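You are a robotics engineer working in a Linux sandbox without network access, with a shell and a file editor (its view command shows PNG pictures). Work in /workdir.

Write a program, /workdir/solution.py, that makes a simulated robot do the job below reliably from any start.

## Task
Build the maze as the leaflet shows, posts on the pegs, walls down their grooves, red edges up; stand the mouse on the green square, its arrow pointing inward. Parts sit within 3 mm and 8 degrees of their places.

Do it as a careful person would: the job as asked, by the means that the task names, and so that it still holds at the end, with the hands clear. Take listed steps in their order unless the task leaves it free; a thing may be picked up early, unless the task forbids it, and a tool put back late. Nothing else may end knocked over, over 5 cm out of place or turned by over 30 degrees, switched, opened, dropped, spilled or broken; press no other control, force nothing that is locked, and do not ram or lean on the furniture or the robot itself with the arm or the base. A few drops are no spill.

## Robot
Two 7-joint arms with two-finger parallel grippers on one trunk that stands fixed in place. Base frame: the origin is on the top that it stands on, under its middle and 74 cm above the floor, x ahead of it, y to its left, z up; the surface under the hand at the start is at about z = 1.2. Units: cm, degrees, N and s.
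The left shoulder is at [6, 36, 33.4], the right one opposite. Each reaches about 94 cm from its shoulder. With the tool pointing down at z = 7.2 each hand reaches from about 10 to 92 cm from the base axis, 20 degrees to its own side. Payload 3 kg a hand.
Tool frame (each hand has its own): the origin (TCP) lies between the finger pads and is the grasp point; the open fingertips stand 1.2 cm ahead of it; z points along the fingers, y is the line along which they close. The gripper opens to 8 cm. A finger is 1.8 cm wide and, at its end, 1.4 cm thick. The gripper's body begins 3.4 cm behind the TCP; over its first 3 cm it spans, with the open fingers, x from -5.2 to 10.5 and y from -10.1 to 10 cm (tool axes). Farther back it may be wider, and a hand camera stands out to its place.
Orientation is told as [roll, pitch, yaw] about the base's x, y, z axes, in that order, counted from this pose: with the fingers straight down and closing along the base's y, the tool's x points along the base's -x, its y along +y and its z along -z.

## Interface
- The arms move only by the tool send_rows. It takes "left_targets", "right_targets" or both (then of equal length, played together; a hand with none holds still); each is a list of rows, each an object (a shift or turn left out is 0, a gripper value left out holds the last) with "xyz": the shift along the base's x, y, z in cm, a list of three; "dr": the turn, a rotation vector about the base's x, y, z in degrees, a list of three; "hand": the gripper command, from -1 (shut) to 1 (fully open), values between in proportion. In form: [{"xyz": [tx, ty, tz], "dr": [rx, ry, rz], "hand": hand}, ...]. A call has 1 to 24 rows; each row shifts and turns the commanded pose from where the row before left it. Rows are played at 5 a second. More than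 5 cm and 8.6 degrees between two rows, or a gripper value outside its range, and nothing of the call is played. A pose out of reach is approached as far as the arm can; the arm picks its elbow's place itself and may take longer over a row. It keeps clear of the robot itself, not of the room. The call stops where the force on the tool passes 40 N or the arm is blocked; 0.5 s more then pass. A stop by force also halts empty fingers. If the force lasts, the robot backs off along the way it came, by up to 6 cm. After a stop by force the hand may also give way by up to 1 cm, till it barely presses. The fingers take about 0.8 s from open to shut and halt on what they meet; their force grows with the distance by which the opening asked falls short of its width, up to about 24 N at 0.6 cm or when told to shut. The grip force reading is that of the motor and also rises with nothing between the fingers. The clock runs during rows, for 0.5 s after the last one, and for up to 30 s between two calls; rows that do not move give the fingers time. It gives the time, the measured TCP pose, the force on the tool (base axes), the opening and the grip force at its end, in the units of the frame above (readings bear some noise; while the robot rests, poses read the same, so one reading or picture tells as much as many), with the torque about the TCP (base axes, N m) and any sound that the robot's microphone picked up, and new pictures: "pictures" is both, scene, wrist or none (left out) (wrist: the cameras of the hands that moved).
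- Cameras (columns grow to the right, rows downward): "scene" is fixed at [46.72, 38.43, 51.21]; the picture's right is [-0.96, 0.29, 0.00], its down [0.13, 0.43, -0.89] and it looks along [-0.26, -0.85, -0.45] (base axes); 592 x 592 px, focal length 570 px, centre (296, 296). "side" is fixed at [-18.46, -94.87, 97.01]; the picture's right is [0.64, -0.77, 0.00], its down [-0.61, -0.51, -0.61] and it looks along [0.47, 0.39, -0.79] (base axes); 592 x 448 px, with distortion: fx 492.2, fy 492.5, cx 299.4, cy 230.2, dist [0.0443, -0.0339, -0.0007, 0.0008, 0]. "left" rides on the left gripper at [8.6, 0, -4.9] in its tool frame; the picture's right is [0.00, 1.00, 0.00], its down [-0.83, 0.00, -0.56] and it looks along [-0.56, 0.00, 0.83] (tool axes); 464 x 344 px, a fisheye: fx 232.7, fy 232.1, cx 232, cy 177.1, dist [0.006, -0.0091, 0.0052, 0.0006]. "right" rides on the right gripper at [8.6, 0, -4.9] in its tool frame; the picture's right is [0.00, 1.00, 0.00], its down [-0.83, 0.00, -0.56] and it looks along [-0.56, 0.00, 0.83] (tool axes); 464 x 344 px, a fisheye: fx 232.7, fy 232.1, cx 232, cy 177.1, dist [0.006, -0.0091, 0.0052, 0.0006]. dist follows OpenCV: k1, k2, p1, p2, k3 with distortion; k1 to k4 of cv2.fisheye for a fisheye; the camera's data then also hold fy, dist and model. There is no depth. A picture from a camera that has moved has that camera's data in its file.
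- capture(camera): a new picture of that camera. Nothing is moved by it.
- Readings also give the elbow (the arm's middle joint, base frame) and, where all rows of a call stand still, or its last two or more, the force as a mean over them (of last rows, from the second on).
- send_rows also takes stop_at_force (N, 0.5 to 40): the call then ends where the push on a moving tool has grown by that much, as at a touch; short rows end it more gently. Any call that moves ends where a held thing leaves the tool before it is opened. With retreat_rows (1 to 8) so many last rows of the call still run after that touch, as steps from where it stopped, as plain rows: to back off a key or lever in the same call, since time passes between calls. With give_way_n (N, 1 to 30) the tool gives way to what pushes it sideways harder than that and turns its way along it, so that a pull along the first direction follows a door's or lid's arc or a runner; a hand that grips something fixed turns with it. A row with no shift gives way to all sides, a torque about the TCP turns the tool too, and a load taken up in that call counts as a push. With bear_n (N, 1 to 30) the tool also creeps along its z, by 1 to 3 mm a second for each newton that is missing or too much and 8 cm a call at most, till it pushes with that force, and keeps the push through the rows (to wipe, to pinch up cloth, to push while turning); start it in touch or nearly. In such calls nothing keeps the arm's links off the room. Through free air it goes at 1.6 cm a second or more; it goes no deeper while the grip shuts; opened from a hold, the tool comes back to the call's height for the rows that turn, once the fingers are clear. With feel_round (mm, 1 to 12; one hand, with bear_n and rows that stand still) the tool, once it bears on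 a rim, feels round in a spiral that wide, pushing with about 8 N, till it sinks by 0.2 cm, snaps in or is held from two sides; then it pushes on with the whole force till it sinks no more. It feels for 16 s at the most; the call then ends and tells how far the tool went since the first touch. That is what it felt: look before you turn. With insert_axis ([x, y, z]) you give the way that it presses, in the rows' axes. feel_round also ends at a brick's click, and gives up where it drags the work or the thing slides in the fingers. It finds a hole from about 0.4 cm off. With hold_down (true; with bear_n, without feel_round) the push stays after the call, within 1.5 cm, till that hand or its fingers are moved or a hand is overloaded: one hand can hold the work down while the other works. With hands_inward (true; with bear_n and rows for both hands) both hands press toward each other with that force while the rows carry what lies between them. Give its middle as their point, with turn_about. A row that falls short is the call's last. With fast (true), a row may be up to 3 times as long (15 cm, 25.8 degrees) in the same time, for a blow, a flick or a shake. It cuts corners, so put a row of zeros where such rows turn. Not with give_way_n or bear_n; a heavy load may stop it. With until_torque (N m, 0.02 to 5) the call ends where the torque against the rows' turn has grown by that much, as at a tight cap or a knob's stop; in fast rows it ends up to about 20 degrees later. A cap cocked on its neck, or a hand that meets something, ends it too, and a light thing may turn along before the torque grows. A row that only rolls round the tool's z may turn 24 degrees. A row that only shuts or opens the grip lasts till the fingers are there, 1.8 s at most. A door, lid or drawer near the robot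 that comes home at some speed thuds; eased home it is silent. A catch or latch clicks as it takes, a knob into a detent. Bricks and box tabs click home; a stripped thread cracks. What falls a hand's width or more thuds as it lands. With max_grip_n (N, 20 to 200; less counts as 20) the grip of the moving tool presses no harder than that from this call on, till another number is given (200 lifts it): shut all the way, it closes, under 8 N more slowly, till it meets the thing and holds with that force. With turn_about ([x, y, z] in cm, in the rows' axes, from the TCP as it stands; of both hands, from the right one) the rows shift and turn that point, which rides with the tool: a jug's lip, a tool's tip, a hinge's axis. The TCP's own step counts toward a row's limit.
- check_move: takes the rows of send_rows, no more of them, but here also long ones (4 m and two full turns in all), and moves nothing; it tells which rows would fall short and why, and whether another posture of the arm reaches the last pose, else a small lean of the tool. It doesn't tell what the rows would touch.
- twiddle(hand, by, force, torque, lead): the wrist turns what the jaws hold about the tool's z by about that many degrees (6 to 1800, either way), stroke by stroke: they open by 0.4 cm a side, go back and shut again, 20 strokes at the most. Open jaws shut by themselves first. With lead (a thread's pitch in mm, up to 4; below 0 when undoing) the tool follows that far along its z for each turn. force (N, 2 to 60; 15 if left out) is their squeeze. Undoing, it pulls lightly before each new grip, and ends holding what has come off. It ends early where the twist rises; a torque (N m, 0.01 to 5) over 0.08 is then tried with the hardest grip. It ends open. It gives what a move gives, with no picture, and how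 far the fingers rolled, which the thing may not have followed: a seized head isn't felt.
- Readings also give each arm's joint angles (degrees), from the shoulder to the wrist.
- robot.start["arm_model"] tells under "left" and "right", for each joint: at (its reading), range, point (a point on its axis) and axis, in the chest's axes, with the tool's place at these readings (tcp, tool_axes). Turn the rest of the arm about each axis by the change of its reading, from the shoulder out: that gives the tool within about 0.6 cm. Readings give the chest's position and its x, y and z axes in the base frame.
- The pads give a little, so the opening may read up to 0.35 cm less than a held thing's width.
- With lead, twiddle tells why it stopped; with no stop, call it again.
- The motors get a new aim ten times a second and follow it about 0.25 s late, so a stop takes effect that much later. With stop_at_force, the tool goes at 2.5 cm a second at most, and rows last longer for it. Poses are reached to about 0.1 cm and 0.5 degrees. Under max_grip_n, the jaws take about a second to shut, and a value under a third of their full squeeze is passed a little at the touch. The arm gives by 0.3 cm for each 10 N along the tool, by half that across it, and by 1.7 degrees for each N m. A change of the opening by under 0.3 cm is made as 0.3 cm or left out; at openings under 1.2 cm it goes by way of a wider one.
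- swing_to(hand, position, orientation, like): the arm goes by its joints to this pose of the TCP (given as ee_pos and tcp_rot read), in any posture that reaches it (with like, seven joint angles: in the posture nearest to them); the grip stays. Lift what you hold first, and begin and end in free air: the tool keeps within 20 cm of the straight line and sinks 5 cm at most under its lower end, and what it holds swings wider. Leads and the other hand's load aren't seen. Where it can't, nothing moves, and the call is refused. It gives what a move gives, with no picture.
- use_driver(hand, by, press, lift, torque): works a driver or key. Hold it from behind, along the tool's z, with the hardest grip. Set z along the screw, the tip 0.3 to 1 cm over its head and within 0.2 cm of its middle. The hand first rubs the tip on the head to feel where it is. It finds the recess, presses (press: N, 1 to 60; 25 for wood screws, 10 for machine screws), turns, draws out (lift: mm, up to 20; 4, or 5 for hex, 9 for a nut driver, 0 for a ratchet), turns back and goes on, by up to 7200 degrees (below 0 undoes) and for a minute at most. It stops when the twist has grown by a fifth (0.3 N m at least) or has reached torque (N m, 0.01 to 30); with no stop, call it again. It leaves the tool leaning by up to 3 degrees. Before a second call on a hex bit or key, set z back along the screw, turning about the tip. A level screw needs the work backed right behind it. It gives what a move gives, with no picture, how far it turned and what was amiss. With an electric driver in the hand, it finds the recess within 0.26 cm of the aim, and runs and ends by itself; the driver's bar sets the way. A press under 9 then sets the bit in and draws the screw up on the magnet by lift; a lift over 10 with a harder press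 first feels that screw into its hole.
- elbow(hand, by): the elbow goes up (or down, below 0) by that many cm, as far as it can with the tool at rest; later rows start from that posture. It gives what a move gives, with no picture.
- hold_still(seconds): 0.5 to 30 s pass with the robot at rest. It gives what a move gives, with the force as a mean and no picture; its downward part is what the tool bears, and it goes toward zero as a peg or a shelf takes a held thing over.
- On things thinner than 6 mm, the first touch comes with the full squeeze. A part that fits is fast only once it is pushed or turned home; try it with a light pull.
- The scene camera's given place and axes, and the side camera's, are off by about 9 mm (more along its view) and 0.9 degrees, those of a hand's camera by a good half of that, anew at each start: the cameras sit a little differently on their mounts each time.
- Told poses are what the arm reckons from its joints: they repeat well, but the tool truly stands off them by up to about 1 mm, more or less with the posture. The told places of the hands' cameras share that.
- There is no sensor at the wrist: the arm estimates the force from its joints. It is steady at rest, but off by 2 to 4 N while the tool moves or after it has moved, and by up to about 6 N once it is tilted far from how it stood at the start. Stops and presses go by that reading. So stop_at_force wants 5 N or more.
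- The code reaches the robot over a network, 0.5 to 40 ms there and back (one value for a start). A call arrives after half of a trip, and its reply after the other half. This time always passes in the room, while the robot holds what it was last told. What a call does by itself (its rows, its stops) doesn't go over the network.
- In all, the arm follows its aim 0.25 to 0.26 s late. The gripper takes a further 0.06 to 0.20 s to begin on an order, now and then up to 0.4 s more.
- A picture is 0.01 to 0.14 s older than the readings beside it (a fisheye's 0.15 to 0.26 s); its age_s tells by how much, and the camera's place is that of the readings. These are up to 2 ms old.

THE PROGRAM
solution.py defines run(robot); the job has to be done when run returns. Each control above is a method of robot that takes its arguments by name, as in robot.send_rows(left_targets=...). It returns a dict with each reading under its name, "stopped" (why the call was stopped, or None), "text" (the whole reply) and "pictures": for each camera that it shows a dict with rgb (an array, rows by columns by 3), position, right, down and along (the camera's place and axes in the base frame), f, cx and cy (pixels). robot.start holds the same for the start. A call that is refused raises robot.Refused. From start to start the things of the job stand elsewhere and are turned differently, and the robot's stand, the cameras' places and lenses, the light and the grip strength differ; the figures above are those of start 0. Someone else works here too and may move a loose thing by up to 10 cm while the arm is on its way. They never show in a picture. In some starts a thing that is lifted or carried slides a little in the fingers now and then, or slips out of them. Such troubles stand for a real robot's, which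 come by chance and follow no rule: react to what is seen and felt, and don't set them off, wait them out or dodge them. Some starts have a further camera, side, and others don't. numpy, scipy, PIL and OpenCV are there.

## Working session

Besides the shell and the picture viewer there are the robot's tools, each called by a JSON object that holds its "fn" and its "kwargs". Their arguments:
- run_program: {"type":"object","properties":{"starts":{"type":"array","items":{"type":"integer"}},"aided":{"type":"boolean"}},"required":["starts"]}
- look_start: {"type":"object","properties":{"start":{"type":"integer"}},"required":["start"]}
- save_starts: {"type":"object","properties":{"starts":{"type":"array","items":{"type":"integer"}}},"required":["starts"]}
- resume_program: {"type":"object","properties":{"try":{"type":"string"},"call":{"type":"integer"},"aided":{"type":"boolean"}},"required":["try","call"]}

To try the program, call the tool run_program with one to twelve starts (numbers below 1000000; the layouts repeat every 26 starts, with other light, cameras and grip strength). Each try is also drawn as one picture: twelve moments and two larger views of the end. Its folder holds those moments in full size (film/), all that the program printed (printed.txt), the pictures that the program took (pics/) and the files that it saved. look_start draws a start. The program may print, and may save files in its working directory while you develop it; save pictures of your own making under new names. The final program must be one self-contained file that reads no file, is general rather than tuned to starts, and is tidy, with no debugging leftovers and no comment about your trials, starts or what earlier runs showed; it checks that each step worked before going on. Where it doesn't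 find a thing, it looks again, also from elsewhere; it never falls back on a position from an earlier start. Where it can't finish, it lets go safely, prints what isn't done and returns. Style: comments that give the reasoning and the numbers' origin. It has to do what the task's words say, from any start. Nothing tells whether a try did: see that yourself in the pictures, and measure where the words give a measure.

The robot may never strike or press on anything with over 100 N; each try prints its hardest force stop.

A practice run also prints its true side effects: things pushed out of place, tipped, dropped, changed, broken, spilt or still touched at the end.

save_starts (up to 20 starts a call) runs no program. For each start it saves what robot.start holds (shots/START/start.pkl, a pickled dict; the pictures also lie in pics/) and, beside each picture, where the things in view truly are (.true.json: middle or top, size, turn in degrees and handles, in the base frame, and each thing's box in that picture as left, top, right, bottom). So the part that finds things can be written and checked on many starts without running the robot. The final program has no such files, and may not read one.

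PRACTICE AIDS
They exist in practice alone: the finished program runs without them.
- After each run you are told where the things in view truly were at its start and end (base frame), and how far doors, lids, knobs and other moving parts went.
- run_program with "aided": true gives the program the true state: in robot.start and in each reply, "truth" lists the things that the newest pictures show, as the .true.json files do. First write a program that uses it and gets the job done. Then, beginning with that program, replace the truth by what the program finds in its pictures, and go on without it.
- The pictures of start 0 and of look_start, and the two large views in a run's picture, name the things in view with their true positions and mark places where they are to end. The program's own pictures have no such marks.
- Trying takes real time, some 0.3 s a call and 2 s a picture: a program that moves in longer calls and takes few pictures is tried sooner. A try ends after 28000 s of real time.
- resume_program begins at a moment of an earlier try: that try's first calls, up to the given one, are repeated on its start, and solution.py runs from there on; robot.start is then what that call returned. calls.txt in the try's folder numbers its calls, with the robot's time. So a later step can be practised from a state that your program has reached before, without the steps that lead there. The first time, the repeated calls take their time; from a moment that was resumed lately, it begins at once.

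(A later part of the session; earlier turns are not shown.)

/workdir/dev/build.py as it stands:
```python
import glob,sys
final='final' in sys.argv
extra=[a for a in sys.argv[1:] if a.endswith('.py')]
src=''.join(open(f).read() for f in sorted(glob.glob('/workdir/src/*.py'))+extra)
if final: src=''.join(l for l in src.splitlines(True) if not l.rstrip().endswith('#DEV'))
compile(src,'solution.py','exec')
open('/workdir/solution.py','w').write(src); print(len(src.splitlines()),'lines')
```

```bash
cd /workdir && cat src/60_sight.py src/70_survey.py
```

```text
# ---------------------------------------------------------------------------
# Finding things in a picture
# ---------------------------------------------------------------------------

LEVEL = np.array([1, 1, 0.01, 0.01, 0.01, 10])  # how a part that stands on the table may lie off a guess
# The share of its top's edges that makes a part sure; the cap of a wall that lies flat reaches about 0.7.
SURE = {'post': 0.6, 'wall': 0.8, 'mouse': 0.6}


def find_board(view):
    """The board's pose, guessed from its two printed squares and fitted by its edges; or None."""
    (red, green, blue), hue = view.rgb.astype(float).transpose(2, 0, 1), view.tint
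    yellow = (hue < -15) & (green < red) & (blue < 0.35 * green)
    masks = (hue < -40) & (green > 1.2 * red), cv2.dilate(yellow.astype(np.uint8), np.ones((3, 3))) > 0
    starts, goals = ([frame[:3, 3] + FLOOR * Z for frame, length, width in view.patches(mask, FLOOR)
                      if SQUARE < width and length < 3 * SQUARE] for mask in masks)
    eye, across = view.camera[:3, 3], node(*CHEQUERED_CELL) - node(*GREEN_CELL)
    for start, goal in itertools.product(starts, goals):
        # The known distance of the squares makes up for the camera's uncertain height.
        scale = norm(across) / norm(goal - start)
        if abs(scale - 1) < 0.15:
            yaw = np.degrees(np.arctan2(*(goal - start)[1::-1]) - np.arctan2(*across[1::-1]))
            guess = pose(place=eye + ((start + goal) / 2 - eye) * scale - FLOOR * Z) @ turn('z', yaw)
            board, share = fit([view], BOARD_EDGES, guess, [1, 1, 1, 1.5, 1.5, 2], (6, 4, 3, 2, 2), rim_boxes(guess))
            note('board share', share, untwist(board).round(2)) #DEV
            if share > 0.55:
                return board
    return None


def rim_boxes(board):
    return [box_of(slot[0], board @ seat(slot)) for slot in RIM]


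def fit_standing(view, kind, guess, blockers):
    """The pose of a part that stands near guess, and the share of its top's edges that agree."""
    return fit([view], TOP_EDGES[kind], guess, LEVEL, (max(2, 0.35 * view.scale(guess)), 2, 2), blockers)


def outline(kind, frame, margin=0.0):
    """Points round the top of a part."""
    half_x, half_y = np.add(HALF[kind], margin)
    return apply(frame, [(x * half_x, y * half_y, TALL[kind]) for x in (-1, -0.5, 0, 0.5, 1) for y in (-1, 1)])


def guess_standing(view, reds, floor):
    """Red patches of a cap's size, and red marks beside a blue patch, as (kind, poses to try)."""
    noses = [frame for frame, length, width in view.patches(view.blues, floor + 0.5) if 1.5 < width and length < 8]
    for frame, length, width in view.patches(reds, floor + TALL['mouse']):
        for nose in noses:
            if 0.7 < width and length < 2.8 and 1.2 < apart(frame, nose) < 3.6:
                yaw = np.degrees(np.arctan2(*(nose - frame)[1::-1, 3]))
                yield 'mouse', [flat(*frame[:2, 3], yaw + more, floor) @ shift(x=-BLOCK_AT) for more in (0, -20, 20)]
    for frame, length, width in view.patches(reds, floor + HEIGHT):
        frame = shift(z=floor) @ frame
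        blur = 2 / view.scale(frame)
        if 7 < length < 9.5 + blur and width < 1.7 + blur:
            yield 'wall', [frame]
        elif 1.0 < width and length < 2.4 + blur:
            yield 'post', [frame @ turn('z', yaw) for yaw in (0, 30, 60)]  # too small for its patch to tell its turn


def find_standing(view, floor, wanted, blockers, caps):
    """The parts that stand on a floor, in full view at places that are wanted, as
    (kind, pose). The red of caps, which are known to be something else, is left out."""
    reds, found = view.reds.copy(), []
    reds[reds > 0] = ~view.covered(np.argwhere(reds)[:, ::-1], caps, 0.25)
    for kind, guesses in guess_standing(view, reds, floor):
        # The mouse's arrow, or a piece of a wall's cap, must not pass for a post.
        taken = Boxes(box_of(*each) for each in found).distance(guesses[0][:3, 3] + Z) < 0.3
        margin = 0.3 if kind == 'post' else -1.0 if kind == 'mouse' else -0.3
        if not taken and wanted(guesses[0][:3, 3]) and view.shows(outline(kind, guesses[0], margin), blockers).all():
            frame, share = max((fit_standing(view, kind, guess, blockers) for guess in guesses), key=lambda result: result[1])
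            note('  seen', kind, frame[:3, 3].round(2), round(yaw_of(frame), 1), round(share, 2)) #DEV
            if share > SURE[kind]:
                found.append((kind, frame))
    return found


def find_leaflet(view, board):
    """The leaflet's frame, from where its sides stand out against the wood; or None."""
    guess = board @ shift(x=LEAFLET_FOOT)
    lean, across, up = turn('y', LEAFLET_LEAN), np.arange(-32, 32, 0.2), np.linspace(2, 12, 11)
    pixels = view.project(apply(guess @ lean, [[(0, y, z) for y in across] for z in up]))
    red, _, blue = view.sample(view.rgb, pixels).astype(float).transpose(2, 0, 1)
    paper = np.median(blue / (red + 1), 0)  # white, grey and black have twice the wood's share of blue
    span, rim = round(2 * LEAFLET_HALF / 0.2), 8
    step = np.convolve(paper, np.repeat([1, -1], rim), 'same')
    start = rim + np.argmax(step[rim:-span - rim] - step[span + rim:-rim])
    guess = guess @ shift(y=across[start] + LEAFLET_HALF)
    edges = moved(np.concatenate([edge(side * LEAFLET_HALF, Z, np.linspace(1, 13, 25), side, -X, NONE, PALE)
                                  for side in (Y, -Y)]), lean)
    frame, share = fit([view], edges, guess, [1, 1, 0.01, 0.01, 0.01, 1], (6, 4, 2, 2), rim_boxes(board))
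    note('leaflet', untwist(inv(board) @ frame).round(2), round(share, 2)) #DEV
    return frame if share > 0.5 else None


def fit_held(view, held, tool):
    """The pose of a held part in the frame of the tool that holds it, the share of
    its edges that agree, and whether it has slid.

    The pads leave it free only to slide along them and to swivel between them. A free fit
    always agrees a little better, so it counts only if it is clearly better and clearly elsewhere."""
    upright = held.grip.upright
    edges, top = (moved(each[held.kind], held.expected) for each in (ALL_EDGES if upright else FALLEN_EDGES, TOP_EDGES))
    fingers = finger_boxes(tool, held.width)

    def fit_from(start, coarse, fine):
        if upright:
            start, _ = fit([view], top, start, coarse, (10, 6, 4), fingers)
        return fit([view], edges, start, fine, (4, 3, 2, 2) if upright else (8, 6, 4, 3, 2), fingers)

    firm, share = fit_from(tool, *[(0.15, 0.1, 0.15, 0.3, 0.3, 0.3)] * 2)
    free, free_share = max((fit_from(shift(z=-drop) @ tool @ turn('y', swivel), (0.5, 0.1, 0.5, 0.3, 5, 0.3), (0.3, 0.1, 0.3, 0.3, 5, 0.3))
                            for drop, swivel in itertools.product((0, 0.6, 1.2), (0, -10, 10))), key=lambda result: result[1])
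    corners = outline(held.kind, held.expected)
    slid = free_share > share + 0.15 and norm(view.project(apply(free, corners)) - view.project(apply(firm, corners))).max() > 2
    note('held', untwist(inv(tool @ held.expected) @ (free if slid else firm) @ held.expected).round(2), round(share, 2), round(free_share, 2), 'SLID' * int(slid)) #DEV
    return inv(tool) @ (free if slid else firm) @ held.expected, free_share if slid else share, slid


# ---------------------------------------------------------------------------
# Finding parts that have fallen
# ---------------------------------------------------------------------------

def strange(view, known):
    """For every second row and column: 1 where an unknown part shows, -1 where the
    table or the board does, and 0 where that is unclear or one of the known boxes shows.

    Upward faces are bright and neutral, with 1.5 to 1.7 times the wood's share of blue;
    upright faces are dim and take on the wood's colour; the board is under a quarter as bright as the wood."""
    red, _, blue = view.colours[:, ::2, ::2]
    hue, lit = view.tint[::2, ::2], view.lit[::2, ::2] > 0
    wood = lit & (blue < 0.7 * red) & (red > 40) & (np.abs(hue) < 10)
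    if wood.sum() < 300:
        wood = lit & (hue > 20)
        blue = blue / 0.55
    else:
        blue = blue / np.median(blue[wood] / red[wood])
    bright = np.percentile(red[wood], 70) if wood.any() else 140
    signs = -1.0 * ((blue < 1.17 * red) | (blue < 0.55 * bright) | (hue < -15))
    signs[((blue > 1.38 * red) & (blue > bright) & (hue > -15)) | (view.reds | view.blues)[::2, ::2] > 0] = 1
    signs = cv2.morphologyEx(signs, cv2.MORPH_CLOSE, np.ones((3, 3))) * lit  # over a post's dark groove
    signs[signs != 0] *= ~view.covered(2 * np.argwhere(signs)[:, ::-1], view.hand() + known, 0.2)
    return signs.astype(np.float32)


def faces(low, high):
    """Rows of a point on a box's faces and its normal, which is as long as its share of the area."""
    middle, half, rows = np.add(high, low) / 2, np.subtract(high, low) / 2, []
    for axis, sign in itertools.product(range(3), (1, -1)):
        counts = np.where(np.arange(3) == axis, 1, np.ceil(half / 0.4)).astype(int)
        grid, normal = (np.array(list(np.ndindex(*counts))) * 2 + 1 - counts) * half / counts, sign * np.eye(3)[axis]
        rows += [np.r_[middle + point + half * normal, normal * 4 * half.prod() / half[axis] / len(grid)] for point in grid]
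    return np.array(rows)


def skin(kind):
    """The same for a part. Of the mouse, only the bare circuit board and the block have any area: its wheels are black."""
    half_x, half_y = WALL_BODY if kind == 'wall' else HALF[kind][0], HALF[kind][1]
    if kind != 'mouse':
        return faces((-half_x, -half_y, 0), (half_x, half_y, HEIGHT))
    plate = faces((-half_x, -PLATE[0][1], PLATE_FACES[0]), (half_x, PLATE[0][1], PLATE_FACES[1]))
    bare = (np.abs(plate[:, 1]) < np.interp(plate[:, 0], *np.transpose(PLATE))) & ((plate[:, 0] > BLOCK_AT + BLOCK_HALF) | (plate[:, 5] < 0))
    block = faces((BLOCK_AT - BLOCK_HALF, -BLOCK_HALF, PLATE_FACES[1]), (BLOCK_AT + BLOCK_HALF, BLOCK_HALF, TALL[kind]))
    wheels = faces(AXLE - (0.8, half_y, AXLE[2]), AXLE + (0.8, half_y, AXLE[2])) * np.repeat([1, 0], 3)
    return np.vstack([plate[bare], block[(block[:, 4] == 0) & (block[:, 5] >= 0)], wheels])


def cover(views, signs, kind, seed, things):
    """The pose near seed in which a part covers most of what is strange in these pictures and
    least of the table, and that area. The best poses of each round, shaken ever less, make the next."""
    points, normals = np.hsplit(skin(kind) - (0, 0, TALL[kind] / 2, 0, 0, 0), 2)
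    maps = [cv2.GaussianBlur(each, (0, 0), 0.8) for each in signs]

    def areas(turns, middles):
        placed, facing = points @ turns.transpose(0, 2, 1) + middles[:, None], normals @ turns.transpose(0, 2, 1)
        total = 0
        for view, image in zip(views, maps):
            rays = view.camera[:3, 3] - placed
            seen = np.maximum((facing * rays).sum(-1) / norm(rays), 0)
            total = total + (seen * view.sample(image, view.project(placed) / 2)).sum(1) / len(views)
        # It rests on the table or on something, and within nothing.
        heights = np.minimum(things.distance(placed[:, ::5]), placed[:, ::5, 2]).min(1)
        return total - 3 * np.abs(heights)

    dice, count = np.random.default_rng(0), 400
    leans = dice.normal(0, 30, (count, 2)) * (dice.random((count, 2)) < 0.4)
    leans[:, 0] += dice.choice((0, 90, 180), count, p=(0.2, 0.4, 0.4) if kind == 'mouse' else (0.15, 0.85, 0))
    turns = Rotation.from_euler('xyz', np.c_[leans, dice.uniform(0, 360, count)], degrees=True)
    middles = seed + dice.normal(0, 1, (count, 3))
    for shake in np.geomspace(1, 0.05, 16):
        best = np.repeat(np.argsort(-areas(turns.as_matrix(), middles))[:20], 8)
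        turns = Rotation.from_rotvec(dice.normal(0, 14 * shake, (len(best), 3)), degrees=True) * turns[best]
        middles = middles[best] + dice.normal(0, 0.7 * shake, (len(best), 3))
    area = areas(turns.as_matrix(), middles)
    return pose(turns[area.argmax()].as_matrix(), middles[area.argmax()]) @ shift(z=-TALL[kind] / 2), area.max()


def fit_fallen(views, kind, guess, blockers, leeway):
    """The pose of a part that lies about at guess, and the share of its edges that agree.
    One that lies flat can only shift and turn on its floor; any other by about leeway in cm."""
    up = np.abs(guess[2, :3]) > 0.9999
    spread = np.r_[np.where(up, 0.01, 0.5), np.where(up, 6, 0.01)] if up.any() else np.repeat([leeway, 15 * leeway], 3)
    return fit(views, FALLEN_EDGES[kind], guess, spread, (4, 3, 2, 2), blockers)


def find_fallen(views, seed, floor, things, blockers):
    """The part that lies at seed, as (kind, pose); or None. The first of things is the board."""
    blockers = things[1:] + blockers
    signs = [strange(view, blockers) for view in views]
    near = Boxes(box for box in things if Boxes([box]).distance(seed) < 9)
    round_seed = seed + np.mgrid[-2:2:9j, -2:2:9j, 0:0:1j].reshape(3, 9, 9).T
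    blue = np.mean([view.sample(view.blues[::2, ::2] * each, view.project(round_seed) / 2) for view, each in zip(views, signs)])
    kinds = ['mouse'] if blue > 0.05 else ['post', 'wall']
    (guess, area), kind = max(((cover(views, signs, kind, seed, near), kind) for kind in kinds), key=lambda result: result[0][1])
    # Only the edges tell top from foot and nose from tail. Most parts come to lie flat, so that is believed sooner.
    results, pivot = [], PLATE_FACES[0] if kind == 'mouse' else HEIGHT / 2
    for end in [guess] + [guess @ shift(z=pivot) @ turn(axis, 180) @ shift(z=-pivot) for axis in ('xyz' if kind == 'mouse' else 'x')]:
        results.append(fit_fallen(views, kind, end, blockers, 0.4))
        frame, share = fit_fallen(views, kind, laid_flat(kind, end, floor), blockers, 0.4)
        results.append((frame, share + 0.06))
    frame, share = max(results, key=lambda result: result[1])
    note('fallen', kind, middle_of(kind, frame).round(2), frame[2, :3].round(2), 'area', round(area, 1), 'shares', [round(float(each), 2) for _, each in results]) #DEV
    return (kind, frame) if area > 1.2 and share > 0.45 else None


# ---------------------------------------------------------------------------
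# Getting to know the bench
# ---------------------------------------------------------------------------

ALOFT = FLOOR + HEIGHT + 4  # a hand that is not at work on the table stays this high
LOOK_DOWN = pose(np.array([Y, X, -Z]).T)  # a camera that looks straight down, as it does from an unturned hand


class Surveyor:
    """Moves the arms about and keeps the room's picture up to date."""

    def __init__(self, robot):
        self.arms = [Arm(robot, 'right'), Arm(robot, 'left')]
        self.room = Room(self.arms)
        self.sightings = []  # (arm, its tool's pose, the board's pose in its camera's frame)
        self.hints = []      # places where a part was last, before it fell or vanished

    def other(self, arm):
        return self.arms[arm is self.arms[0]]

    def space(self, arm, without=()):
        """The arm's free space once the other arm is parked."""
        return Space(self.room, arm, self.room.parked(self.other(arm)), without)

    def travel(self, arm, postures):
        """Swings to the nearest of these postures that there is a way to."""
        space = Space(self.room, arm, self.other(arm).joints)
        goals = sorted(postures, key=lambda goal: norm(goal - arm.joints))
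        for attempt in range(6):
            # The robot may refuse a leg that seems clear: then another goal is tried, and a roundabout way.
            freedom = 0.05 if arm.held and attempt < 4 else 0
            way = space.route(arm.joints, goals[5 * attempt % len(goals)], arm.shape(), attempt // 2 % 2 * attempt, freedom)
            if way and all(map(arm.swing, way)):
                return
        raise Failed(f'no clear way for the {arm.side} arm')

    def is_parked(self, arm):
        return np.abs(arm.joints - self.room.parked(arm)).max() < 12

    def park(self, arm):
        if not self.is_parked(arm):
            self.travel(arm, [self.room.parked(arm)])

    def go(self, arm, postures):
        self.park(self.other(arm))
        self.travel(arm, postures)

    def outlooks(self, arm, point, distance, headings=range(0, 360, 30), leans=(0, 17, 34)):
        """The ways to look down at a point, as (cost, the tool's pose, postures), best first."""
        space, found = self.space(arm), []
        for heading, lean in itertools.product(headings, leans):
            tool = flat(*point[:2], heading) @ turn('y', -lean) @ shift(z=distance) @ LOOK_DOWN @ inv(arm.mount)
            cost, postures = space.descent([tool], arm.shape(), least=ALOFT)
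            if cost < np.inf:
                found.append((cost + lean / 30 + norm(postures - arm.joints).min() / 100, tool, postures))
        return sorted(found, key=lambda option: option[0])

    def look_from(self, arm, postures):
        if arm.held is None and arm.opening > 4:
            arm.jaws(2)  # open fingers hide more
        self.go(arm, postures)
        return arm.look()

    # -- the board and the cameras --

    def locate_board(self):
        """Looks along the bench till the board shows."""
        for arm in self.arms:
            # Up and back is away from the leaflet and the wall behind it, wherever they are.
            x, _, z = arm.tool[:3, 3]
            arm.move(shift(x=min(50 - x, 0), z=max(38 - z, 0)) @ arm.tool, 4)
        right, left = self.arms
        for arm, y in ((right, -25), (right, -45), (right, 0), (left, 25), (left, 0)):
            for _, _, postures in self.outlooks(arm, (BOARD_AHEAD, y), 48)[:1]:
                view = self.look_from(arm, postures)
                self.room.board = find_board(view)
                if self.room.board is not None:
                    self.record(arm, view, self.room.board)
                    return arm
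        raise Failed('the board is not to be seen')

    def record(self, arm, view, board):
        """Takes in a sighting of the board and works out anew where the board is and how the cameras sit."""
        self.sightings.append((arm, view.tool, inv(view.camera) @ board))
        guess = self.room.board

        def unpack(x):
            return (flat(guess[0, 3] + x[0], guess[1, 3] + x[1], yaw_of(guess) + x[2]),
                    {each: each.told_mount @ twist(six) for each, six in zip(self.arms, x[3:].reshape(2, 6))})

        def misses(x):
            # Told poses agree to about 0.04 cm and 0.1 degrees; a mount is off by about 0.6 cm and 0.6 degrees.
            found, mounts = unpack(x)
            return np.concatenate([untwist(inv(found) @ tool @ mounts[each] @ seen) / np.repeat([0.04, 0.1], 3)
                                   for each, tool, seen in self.sightings] + [x[3:] / 0.6])

        start = np.concatenate([np.zeros(3)] + [untwist(inv(each.told_mount) @ each.mount) for each in self.arms])
        result = least_squares(misses, start, loss='soft_l1', f_scale=2)
        self.room.board, mounts = unpack(result.x)
        note('adjust', untwist(self.room.board).round(3), result.x[3:].round(3), result.fun[-18:-12].round(1)) #DEV
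        for each in self.arms:
            each.mount = mounts[each]
        view.mount = arm.mount

    def calibrated(self, arm):
        return sum(each is arm for each, _, _ in self.sightings) >= 3

    def calibrate(self, arm):
        """Three sightings of the board with the hand turned well apart fix a camera's mount."""
        tried = [tool for each, tool, _ in self.sightings if each is arm]
        while not self.calibrated(arm):
            middle = self.room.board[:2, 3]
            nearer = (arm.shoulder[:2] - middle) * max(1 - 65 / norm(arm.shoulder[:2] - middle), 0)
            options = [(tool, postures) for _, tool, postures in self.outlooks(arm, middle + nearer, 32, leans=(17, 34) if tried else (0, 17))
                       if all(norm(untwist(inv(old) @ tool)[3:]) > 55 for old in tried)]
            if not options:
                raise Failed(f'the {arm.side} camera cannot be calibrated')
            tried.append(options[0][0])
            view = self.look_from(arm, options[0][1])
            board = find_board(view)
            if board is None:
                board = self.sight_board(arm, view, reach=6)
            if board is not None:
                self.record(arm, view, board)

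    def sight_board(self, arm, view, reach=3, near=np.eye(4)):
        """The board's pose as this picture shows it, best around a place on the board; or None."""
        blockers = self.room.blockers(arm) + self.room.things()[1:]
        spread = np.repeat([0.1, 0.15], 3) * reach / 3
        frame, share = fit([view], moved(BOARD_EDGES, inv(near)), self.room.board @ near, spread, (reach, 3, 2, 2), blockers)
        note('sight board', round(share, 2), untwist(inv(self.room.board @ near) @ frame).round(3)) #DEV
        return frame @ inv(near) if share > 0.55 else None

    def locate_leaflet(self, arm):
        for _, tool, postures in self.outlooks(arm, self.room.board[:2, 3] + (12, 0), 40, headings=(0, -20, 20), leans=(34,)):
            view = self.look_from(arm, postures)
            board = self.sight_board(arm, view)
            if board is not None:
                self.record(arm, view, board)
            self.room.leaflet = find_leaflet(view, self.room.board)
            if self.room.leaflet is not None:
                return

    # -- the loose parts --

    def observe(self, arm, view):
        """Brings the list of standing loose parts up to date with a picture."""
        room, eye, blockers = self.room, view.camera[:3, 3], self.room.blockers(arm)
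        built = Boxes(box_of(slot[0], room.board @ seat(slot)) for slot in RIM + room.built)

        def steep(point):  # the steeper the view, the better it tells a place
            return norm(point[:2] - eye[:2]) < 1.5 * eye[2]

        found = find_standing(view, 0, lambda point: steep(point) and room.on_table(point), blockers, room.caps())
        if self.missing():
            found += find_standing(view, FLOOR, lambda point: steep(point) and room.on_board(point) and built.distance(point + Z) > 0.7,
                                   blockers, room.caps())
        unseen = [part for part in room.loose if part.standing]
        for kind, frame in found:
            distance = norm(frame[:3, 3] - eye)
            known = [part for part in unseen if part.kind == kind and apart(part.frame, frame) < 1.5]
            if not known:
                room.loose.append(Loose(kind, frame, distance))
                note('new', kind, frame[:3, 3].round(1), round(yaw_of(frame))) #DEV
                continue
            part = known[0]
            unseen.remove(part)
            if distance < part.seen_from + 5 or apart(part.frame, frame) > distance / 40:
                part.frame, part.seen_from = nearest_alike(kind, frame, part.frame), distance
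        for part in unseen:
            # Even in a glare its top keeps a tint of over 10.
            marks = apply(part.frame, [(BLOCK_AT * (part.kind == 'mouse'), y, TALL[part.kind]) for y in (-0.5, 0, 0.5)])
            if (steep(part.middle) and view.shows(outline(part.kind, part.frame), blockers + room.things([part])[1:]).all()
                    and view.sample(view.tint, view.project(marks)[None]).max() < 10):
                self.lose(part)

    def lose(self, part):
        note('gone', part.kind, part.middle.round(1)) #DEV
        self.room.loose.remove(part)
        self.hints.append(part.middle)

    def missing(self):
        """How many of the parts still needed are not known to be anywhere."""
        needed = [slot[0] for step in LEAFLET for slot in step if slot not in self.room.built]
        known = [part.kind for part in self.room.loose] + [arm.held.kind for arm in self.arms if arm.held]
        return sum(max(needed.count(kind) - known.count(kind), 0) for kind in HALF)

    def handicap(self, arm):
        """What it costs to get an arm ready."""
        return 0.6 * (not self.is_parked(self.other(arm))) + 0.8 * (not self.calibrated(arm))

    def looks_at(self, point, distance):
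        """Pictures of a point from above, the handiest first, each from well off the others; as (arm, view)."""
        options = [(cost + self.handicap(arm), arm, tool, postures) for arm in self.arms
                   for cost, tool, postures in self.outlooks(arm, point, distance)]
        eyes, faults = [], 0
        for _, arm, tool, postures in sorted(options, key=lambda option: option[0]):
            eye = (tool @ arm.mount)[:3, 3]
            if faults < 3 and all(norm(eye - other) > 0.4 * distance for other in eyes):
                eyes.append(eye)
                try:
                    self.calibrate(arm)
                    view = self.look_from(arm, postures)
                except Failed:
                    faults += 1
                    continue
                board = self.sight_board(arm, view) if distance > 35 else None
                if board is not None:
                    self.record(arm, view, board)
                self.observe(arm, view)
                yield arm, view

    def oddities(self, view, blockers):
        """The places on the bench where a picture shows something unknown of a part's size, the largest first."""
        room, eye = self.room, view.camera[:3, 3]
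        signs = strange(view, room.things()[1:] + blockers)
        found = []
        for frame, length, width in view.patches(np.kron(signs > 0, np.ones((2, 2))), FLOOR + 0.6):
            point = frame[:3, 3] + (FLOOR + 0.6) * Z
            if (0.6 < width < 9 and 1.2 < length < 16 and norm(point[:2] - eye[:2]) < eye[2]
                    and (room.on_table(point) or room.on_board(point)) and room.off_feet(point) > -0.5):
                found.append((length * width, point))
        return [point for _, point in sorted(found, key=lambda each: -each[0])]

    def inspect(self, point):
        """Finds out what lies at a place, from up to four sides."""
        views = []
        for arm, view in itertools.islice(self.looks_at(point, 21), 4):
            if not views:
                near = [odd for odd in self.oddities(view, self.room.blockers(arm)) if norm(odd - point) < 5]
                if not near or not self.missing():
                    return
                point = near[0]
            views.append(view)
        if len(views) > 1:
            blockers = MAST + [self.room.easel()]
            dump('fallen', views, point, self.room.floor(point), self.room.things(), blockers) #DEV
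            found = find_fallen(views, point, self.room.floor(point), self.room.things(), blockers)
            if found:
                self.room.loose.append(Loose(*found))

    def search(self):
        """Looks over the bench, from ever more places, till all parts are found. Where there
        are hints it begins with them, and also follows up whatever may be a fallen part."""
        x, y = self.room.board[:2, 3]
        hints, self.hints, inspected = self.hints, [], []
        places = ([(point, 30) for point in hints] + [((x, y + side), 42) for side in (-33, 33)]
                  + [((x + ahead, y + side), 36) for ahead, side in ((-20, 30), (-20, -30), (-20, 0), (14, 36), (14, -36), (0, 0))]
                  + [((x + ahead, y + side), 28) for ahead in (-26, -6, 16) for side in (-48, -28, -9, 9, 28, 48)])
        for point, distance in places:
            if not self.missing():
                break
            for arm, view in itertools.islice(self.looks_at(point, distance), 1):
                if hints:
                    self.follow_up(view, self.room.blockers(arm), inspected)
        self.hints = []

    def follow_up(self, view, blockers, inspected):
        """Inspects a picture's oddities, each twice at the most: one patch may be two parts that touch."""
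        def visits(point):
            return sum(norm(point - old) < 2 for old in inspected)

        for _ in range(3):
            point = min(self.oddities(view, blockers), key=visits, default=None) if self.missing() else None
            if point is not None and visits(point) < 2:
                inspected.append(point)
                self.inspect(point)
```

```bash
cd /workdir && cat dev/ins.py | head -40; python dev/ins.py runs/034* | cut -c1-220 | head -80
```

```text
import sys,re,glob,collections
C=collections.Counter()
for d in sys.argv[1:]:
    cur=None
    def flush():
        if cur and cur['eng']:
            plain=len(cur['eng'])==1 and not cur['slid'] and cur['seat'] is not None and cur['seat']<cur['short']+0.45
            C[cur['kind'],'plain' if plain else 'other']+=1
            if not plain: print(d[-8:],cur['kind'],cur['grip'],'short',cur['short'],' '.join(cur['ev']),'seat',cur['seat'])
    for l in open(d+'/log.txt'):
        m=re.search(r"PLAN \('(\w+)'.*\(\[([-\d.]+),.*\], ([-\d]+), [-\d]+, [-\d]+\) [\d.]+ direct short ([\d.]+)",l)
        if 'PLAN' in l or 'PUT AWAY' in l: flush(); cur=None
        if m: cur=dict(kind=m.group(1),grip=(m.group(2),m.group(3)),short=float(m.group(4)),eng=[],slid=0,ev=[],seat=None)
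        if not cur: continue
        v=re.search(r"\[([^\]]*)\]",l)
        if 'SLID' in l: cur['slid']+=1; x=v.group(1).split(); cur['ev'].append('SLID(%s,%s,%s)'%(x[0],x[2],x[4]))
        if 'engaged?' in l: x=v.group(1).split(); cur['eng'].append(x); cur['ev'].append('eng(%s,%s)'%(x[2],x[4]))
        if '# blocked' in l: cur['ev'].append('blk')
        if '# seated' in l: cur['seat']=float(v.group(1).split()[2])
    flush()
print(C)
start106 post ('0.0', '0') short 0.0 SLID(0.11,-0.99,-0.62) blk eng(0.06,-0.61) seat 0.064
start106 wall ('0.0', '24') short 0.0 SLID(0.67,-1.25,-8.96) eng(3.18,0.05) seat 2.339
start106 wall ('3.9', '60') short 2.0 SLID(0.33,-0.82,-5.24) eng(3.1,-0.23) seat 3.113
start109 wall ('3.9', '60') short 2.0 eng(3.31,0.08) eng(3.06,-0.02) seat 2.348
start115 post ('0.0', '0') short 0.0 SLID(-0.21,-0.78,1.79) eng(1.7,0.39) seat -0.059
start115 wall ('0.0', '12') short 0.0 SLID(-0.3,-0.08,0.14) eng(3.01,0.13) seat -0.078
start118 wall ('1.8', '12') short 0.0 eng(3.57,-0.1) eng(3.54,-0.19) eng(3.56,0.1) eng(3.51,0.01) eng(3.53,0.01) eng(3.51,-0.02) seat None
start120 wall ('3.9', '60') short 2.0 eng(3.07,0.04) seat 2.7
start121 post ('0.0', '12') short 0.0 SLID(-0.01,-1.48,-3.16) eng(1.74,0.05) seat -0.015
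start121 post ('0.0', '0') short 0.0 SLID(0.01,-0.8,0.99) blk eng(-0.03,0.25) seat -0.029
start123 wall ('3.9', '60') short 2.0 SLID(-0.1,-0.45,-0.71) eng(3.11,-0.03) seat 2.269
start146 wall ('3.9', '60') short 2.0 SLID(-0.22,-0.46,-0.14) SLID(0.08,-0.29,-1.84) eng(2.83,-2.04) seat 2.972
_start45 wall ('1.8', '12') short 0.0 SLID(0.43,-2.34,-10.) eng(3.11,0.19) seat 0.018
Counter({('wall', 'plain'): 101, ('post', 'plain'): 68, ('wall', 'other'): 9, ('post', 'other'): 4})
```

```bash
cd /workdir && cat dev/dry.py; cat dev/story.sh; ls runs | tail -15
```

```text
import sys; sys.path.insert(0,'dev')
from feas import *
LEAF={}
try: LEAF=eval(open('dev/leaf.txt').read())
except Exception: pass
def setup(i):
    P=world(i); room=P.room
    last=[P.arms[0]]; P.last=last; P.handicap=lambda arm: 0.3*(arm is not last[0])
    for arm in P.arms: arm.reading=dict(arm.reading); arm.reading[arm.side+'_joint angles']=list(room.parked(arm))
    if i in LEAF: room.leaflet=room.board@flat(*LEAF[i])
    else:
        ys=[(inv(room.board)@p.frame)[1,3] for p in room.loose if (inv(room.board)@p.frame)[0,3]>17]
        room.leaflet=room.board@shift(18,min([0]+[y-25 for y in ys if y>0])+max([0]+[y+25 for y in ys if y<0]))
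    return P
if __name__=='__main__':
  for i in map(int,sys.argv[1:]):
    P=setup(i); room=P.room; t0=time.time(); n=0
    try:
      for step in LEAFLET:
        for slot in P.order(step):
            for k in range(5):
                c=next((m for m in P.moves(slot) if m.part),None)
                if c is None: raise Failed('none')
                n+=1; arm=P.last[0]=c.fetch.arm
                room.loose.remove(c.part); to=None
                if c.grip is None:
                    print(i,slot,'PUSH' if c.beside else 'DRAG',arm.side,c.part.kind,c.part.frame[:2,3].round(1),c.stroke.round(1),untwist(c.fetch.end@DOWN).round(1),'%.1f'%c.cost,flush=True)
                    room.loose.append(Loose(c.part.kind,pose(place=c.stroke*(1-0.7*c.beside/norm(c.stroke)))@c.part.frame)); continue
                if not c.bring:
                    arm.held=Held(c.grip,c.grip.width); to=P.staging(arm,np.eye(4),slot); arm.held=None
                    room.loose.append(Loose(c.part.kind,to.frame))
                if c.cost>5.5 or not c.bring or slot[0]=="mouse" and c.cost>1.6: print(i,slot,arm.side,c.part.kind,c.part.frame[:2,3].round(1),c.grip.name,'%.1f'%c.cost,'direct short %.1f'%c.bring.short if c.bring else 'relay %s'%to.frame[:2,3].round(),flush=True)
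                if c.bring: room.built.append(slot); break
            else: raise Failed('loop')
    except Failed as e: print(i,slot,'FAILED',e,[(p.kind,p.frame[:2,3].round(1)) for p in room.loose if p.kind==slot[0]])
    print(i,'carries',n,'cpu %.0f'%(time.time()-t0),flush=True)
#!/bin/bash
# story.sh run : the decisions of a run
grep -E "PLAN|FAULT|LOSS|ROUND|DEV|# fallen|# new|# gone|PUT AWAY|meeting|# result|REFUSED.* 0$|SLID|check_move|blocked|passed|backed" $1/log.txt | cut -c1-${2:-170}
033_start0
033_start3
033_start4
034_start106
034_start109
034_start110
034_start115
034_start118
034_start120
034_start121
034_start122
034_start123
034_start127
034_start146
034_start45
```

```bash
cd /workdir && export OMP_NUM_THREADS=1; python dev/build.py >/dev/null; (timeout 1500 python dev/dry.py 16 19 2 23 6 > /tmp/dry1.txt 2>&1 &) ; grep -n "PLAN\|engaged" runs/034_start118/log.txt | cut -c1-200 | tail -50
```

```text
106:  # PLAN ('post', (2, 1)) right post [ 36.1 -80.7   1.8] ([0.0, 0.0, 2.8], [0.0, 1.0, 0.0], 24, 0, 0) 1.35 direct short 0.0
131:  # engaged? [ 0.   -0.01  1.76 -0.07 -0.19 -0.  ]
140:  # PLAN ('post', (1, 1)) right post [ 38.9 -87.9   1.8] ([0.0, 0.0, 2.8], [0.0, 1.0, 0.0], 24, 0, 0) 1.31 direct short 0.0
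166:  # engaged? [-0.01 -0.01  0.02  0.22 -0.13 -0.  ]
174:  # PLAN ('post', (3, 1)) right post [26.3  1.1  1.8] ([0.0, 0.0, 2.8], [0.0, 1.0, 0.0], 24, 0, 0) 1.23 direct short 0.0
201:  # engaged? [-0.   -0.02  0.04 -0.08 -0.15 -0.4 ]
209:  # PLAN ('post', (2, 2)) right post [ 32.6 -62.6   1.8] ([0.0, 0.0, 2.8], [0.0, 1.0, 0.0], 0, 0, 0) 0.56 direct short 0.0
233:  # engaged? [-0.02  0.03  1.8   0.05  0.18 -0.03]
242:  # PLAN ('post', (1, 2)) left post [ 13.4 -15.    1.8] ([0.0, 0.0, 2.8], [0.0, 1.0, 0.0], 0, 0, 0) 1.86 direct short 0.0
285:  # engaged? [ 0.   -0.01  1.72 -0.13  0.07 -0.15]
294:  # PLAN ('post', (3, 2)) right post [ 10.9 -25.1   1.8] ([0.0, 0.0, 3.0], [0.0, 1.0, 0.0], 60, 0, -31) 5.8 relay
310:  # PLAN ('post', (3, 2)) left post [ 11.  -25.2   1.8] ([0.0, 0.0, 3.0], [0.0, 1.0, 0.0], 60, 0, -31) 7.29 relay
325:  # PLAN ('post', (3, 2)) right post [ 11.  -25.1   1.8] ([0.0, 0.0, 3.0], [0.0, 1.0, 0.0], 60, 0, -31) 8.82 relay
340:  # PLAN ('post', (3, 2)) left post [ 10.9 -25.1   1.8] ([0.0, 0.0, 3.0], [0.0, 1.0, 0.0], 60, 0, -31) 10.22 relay
355:  # PLAN ('post', (3, 2)) left post [ 10.9 -25.    1.8] ('DRAG', array([-0.3,  8. ,  0. ]), array([ 11.4, -24.7,   5. , -16.6,  58.4,  28.8])) 1.66 relay
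379:  # PLAN ('post', (3, 2)) left post [ 10.5 -22.    0.8] ([0.0, 0.8, 2.8], [-1.0, 0.0, 0.0], -16, 0, 0) 10.41 relay
402:  # PLAN ('post', (3, 2)) left post [43.5  5.5  0.8] ([0.0, 0.6, 0.4], [1.0, 0.0, 0.0], 0, 0, 0) 4.78 relay
442:  # PLAN ('post', (3, 2)) right post [ 44.5 -82.5   1.8] ([0.0, 0.0, 2.8], [0.0, 1.0, 0.0], 0, 0, 0) 0.4 direct short 0.0
464:  # engaged? [-0.02  0.06  0.03  0.07 -0.45  0.33]
472:  # PLAN ('wall', (2, 1), (2, 2)) right wall [ 55.2 -72.6   1.8] ([0.0, 0.0, 2.8], [0.0, 1.0, 0.0], 12, 0, 0) 0.94 direct short 0.0
493:  # engaged? [ 0.03 -0.04  3.11  0.35 -0.01 -0.  ]
502:  # PLAN ('wall', (2, 2), (3, 2)) right wall [51.1 -3.1  1.8] ([0.0, 0.0, 2.8], [0.0, 1.0, 0.0], 0, 0, 0) 0.46 direct short 0.0
525:  # engaged? [-0.04  0.05  3.2  -0.06 -0.16  0.13]
534:  # PLAN ('wall', (3, 2), (3, 3)) right wall [ 44.4 -11.8   1.8] ([0.0, 0.0, 2.8], [0.0, 1.0, 0.0], 0, 0, 0) 0.41 direct short 0.0
558:  # engaged? [ 0.06 -0.01  2.98  0.39  0.06  0.08]
567:  # PLAN ('wall', (1, 0), (1, 1)) left wall [35.  -3.6  1.8] ([0.0, 0.0, 2.8], [0.0, 1.0, 0.0], 0, 0, 0) 1.29 direct short 0.0
592:  # engaged? [ 0.07 -0.01  3.08  0.1  -0.1  -0.14]
601:  # PLAN ('wall', (3, 1), (4, 1)) right wall [ 24.3 -73.2   1.8] ([0.0, 0.0, 2.8], [0.0, 1.0, 0.0], 12, 0, 0) 1.67 direct short 0.0
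625:  # engaged? [ 0.09 -0.03  3.11 -0.13  0.01 -0.28]
634:  # PLAN ('wall', (1, 1), (1, 2)) right wall [ 17.4 -74.9   1.8] ([0.0, 0.0, 2.8], [0.0, 1.0, 0.0], 12, 0, 0) 0.92 direct short 0.0
657:  # engaged? [ 0.1   0.07  3.14 -0.14 -0.62  0.15]
666:  # PLAN ('wall', (1, 0), (2, 0)) right wall [  6.4 -72.7   1.8] ([3.9, 0.0, 3.0], [0.0, 1.0, 0.0], 60, 0, 0) 9.2 direct short 2.0
690:  # engaged? [ 0.07  0.03  3.19  0.29 -0.05  0.09]
698:  # PLAN ('wall', (2, 0), (3, 0)) right wall [19.2 -9.7  1.8] ([1.8, 0.0, 2.8], [0.0, 1.0, 0.0], 12, 0, 0) 4.71 direct short 0.0
723:  # engaged? [ 0.03  0.01  3.57  0.03 -0.1   0.18]
735:  # engaged? [ 0.04  0.01  3.54  0.08 -0.19 -0.1 ]
747:  # engaged? [0.   0.11 3.56 0.15 0.1  0.22]
759:  # engaged? [-0.01 -0.07  3.51  0.14  0.01  0.22]
769:  # engaged? [ 0.08  0.03  3.53  0.03  0.01 -0.16]
780:  # engaged? [-0.13 -0.02  3.51  0.01 -0.02 -0.18]
794:  # PLAN ('wall', (2, 0), (3, 0)) right wall [ 40.5 -82.5   1.8] ([-1.8, 0.0, 2.8], [0.0, 1.0, 0.0], -10, 0, 0) 4.08 direct short 0.0
824:  # engaged? [ 0.09 -0.03  3.13  0.12  0.11  0.09]
833:  # PLAN ('wall', (3, 0), (4, 0)) right wall [19.9 -8.2  1.8] ([0.0, 0.0, 2.8], [0.0, 1.0, 0.0], 24, 0, 0) 1.99 direct short 0.0
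841:  # PLAN ('wall', (3, 0), (4, 0)) right wall [11.2  4.3  1.8] ([3.0, 0.0, 2.8], [0.0, 1.0, 0.0], 36, 0, 0) 4.86 direct short 1.4
861:  # engaged? [-0.03 -0.04  3.12  0.05  0.16 -0.21]
869:  # PLAN ('mouse', (0.5, 0.5)) right mouse [ 15.7 -59.7   1.1] ([-1.5, 0.0, 2.2], [-1.0, 0.0, 0.0], -10, 0, 0) 4.0 direct short 0.0
```

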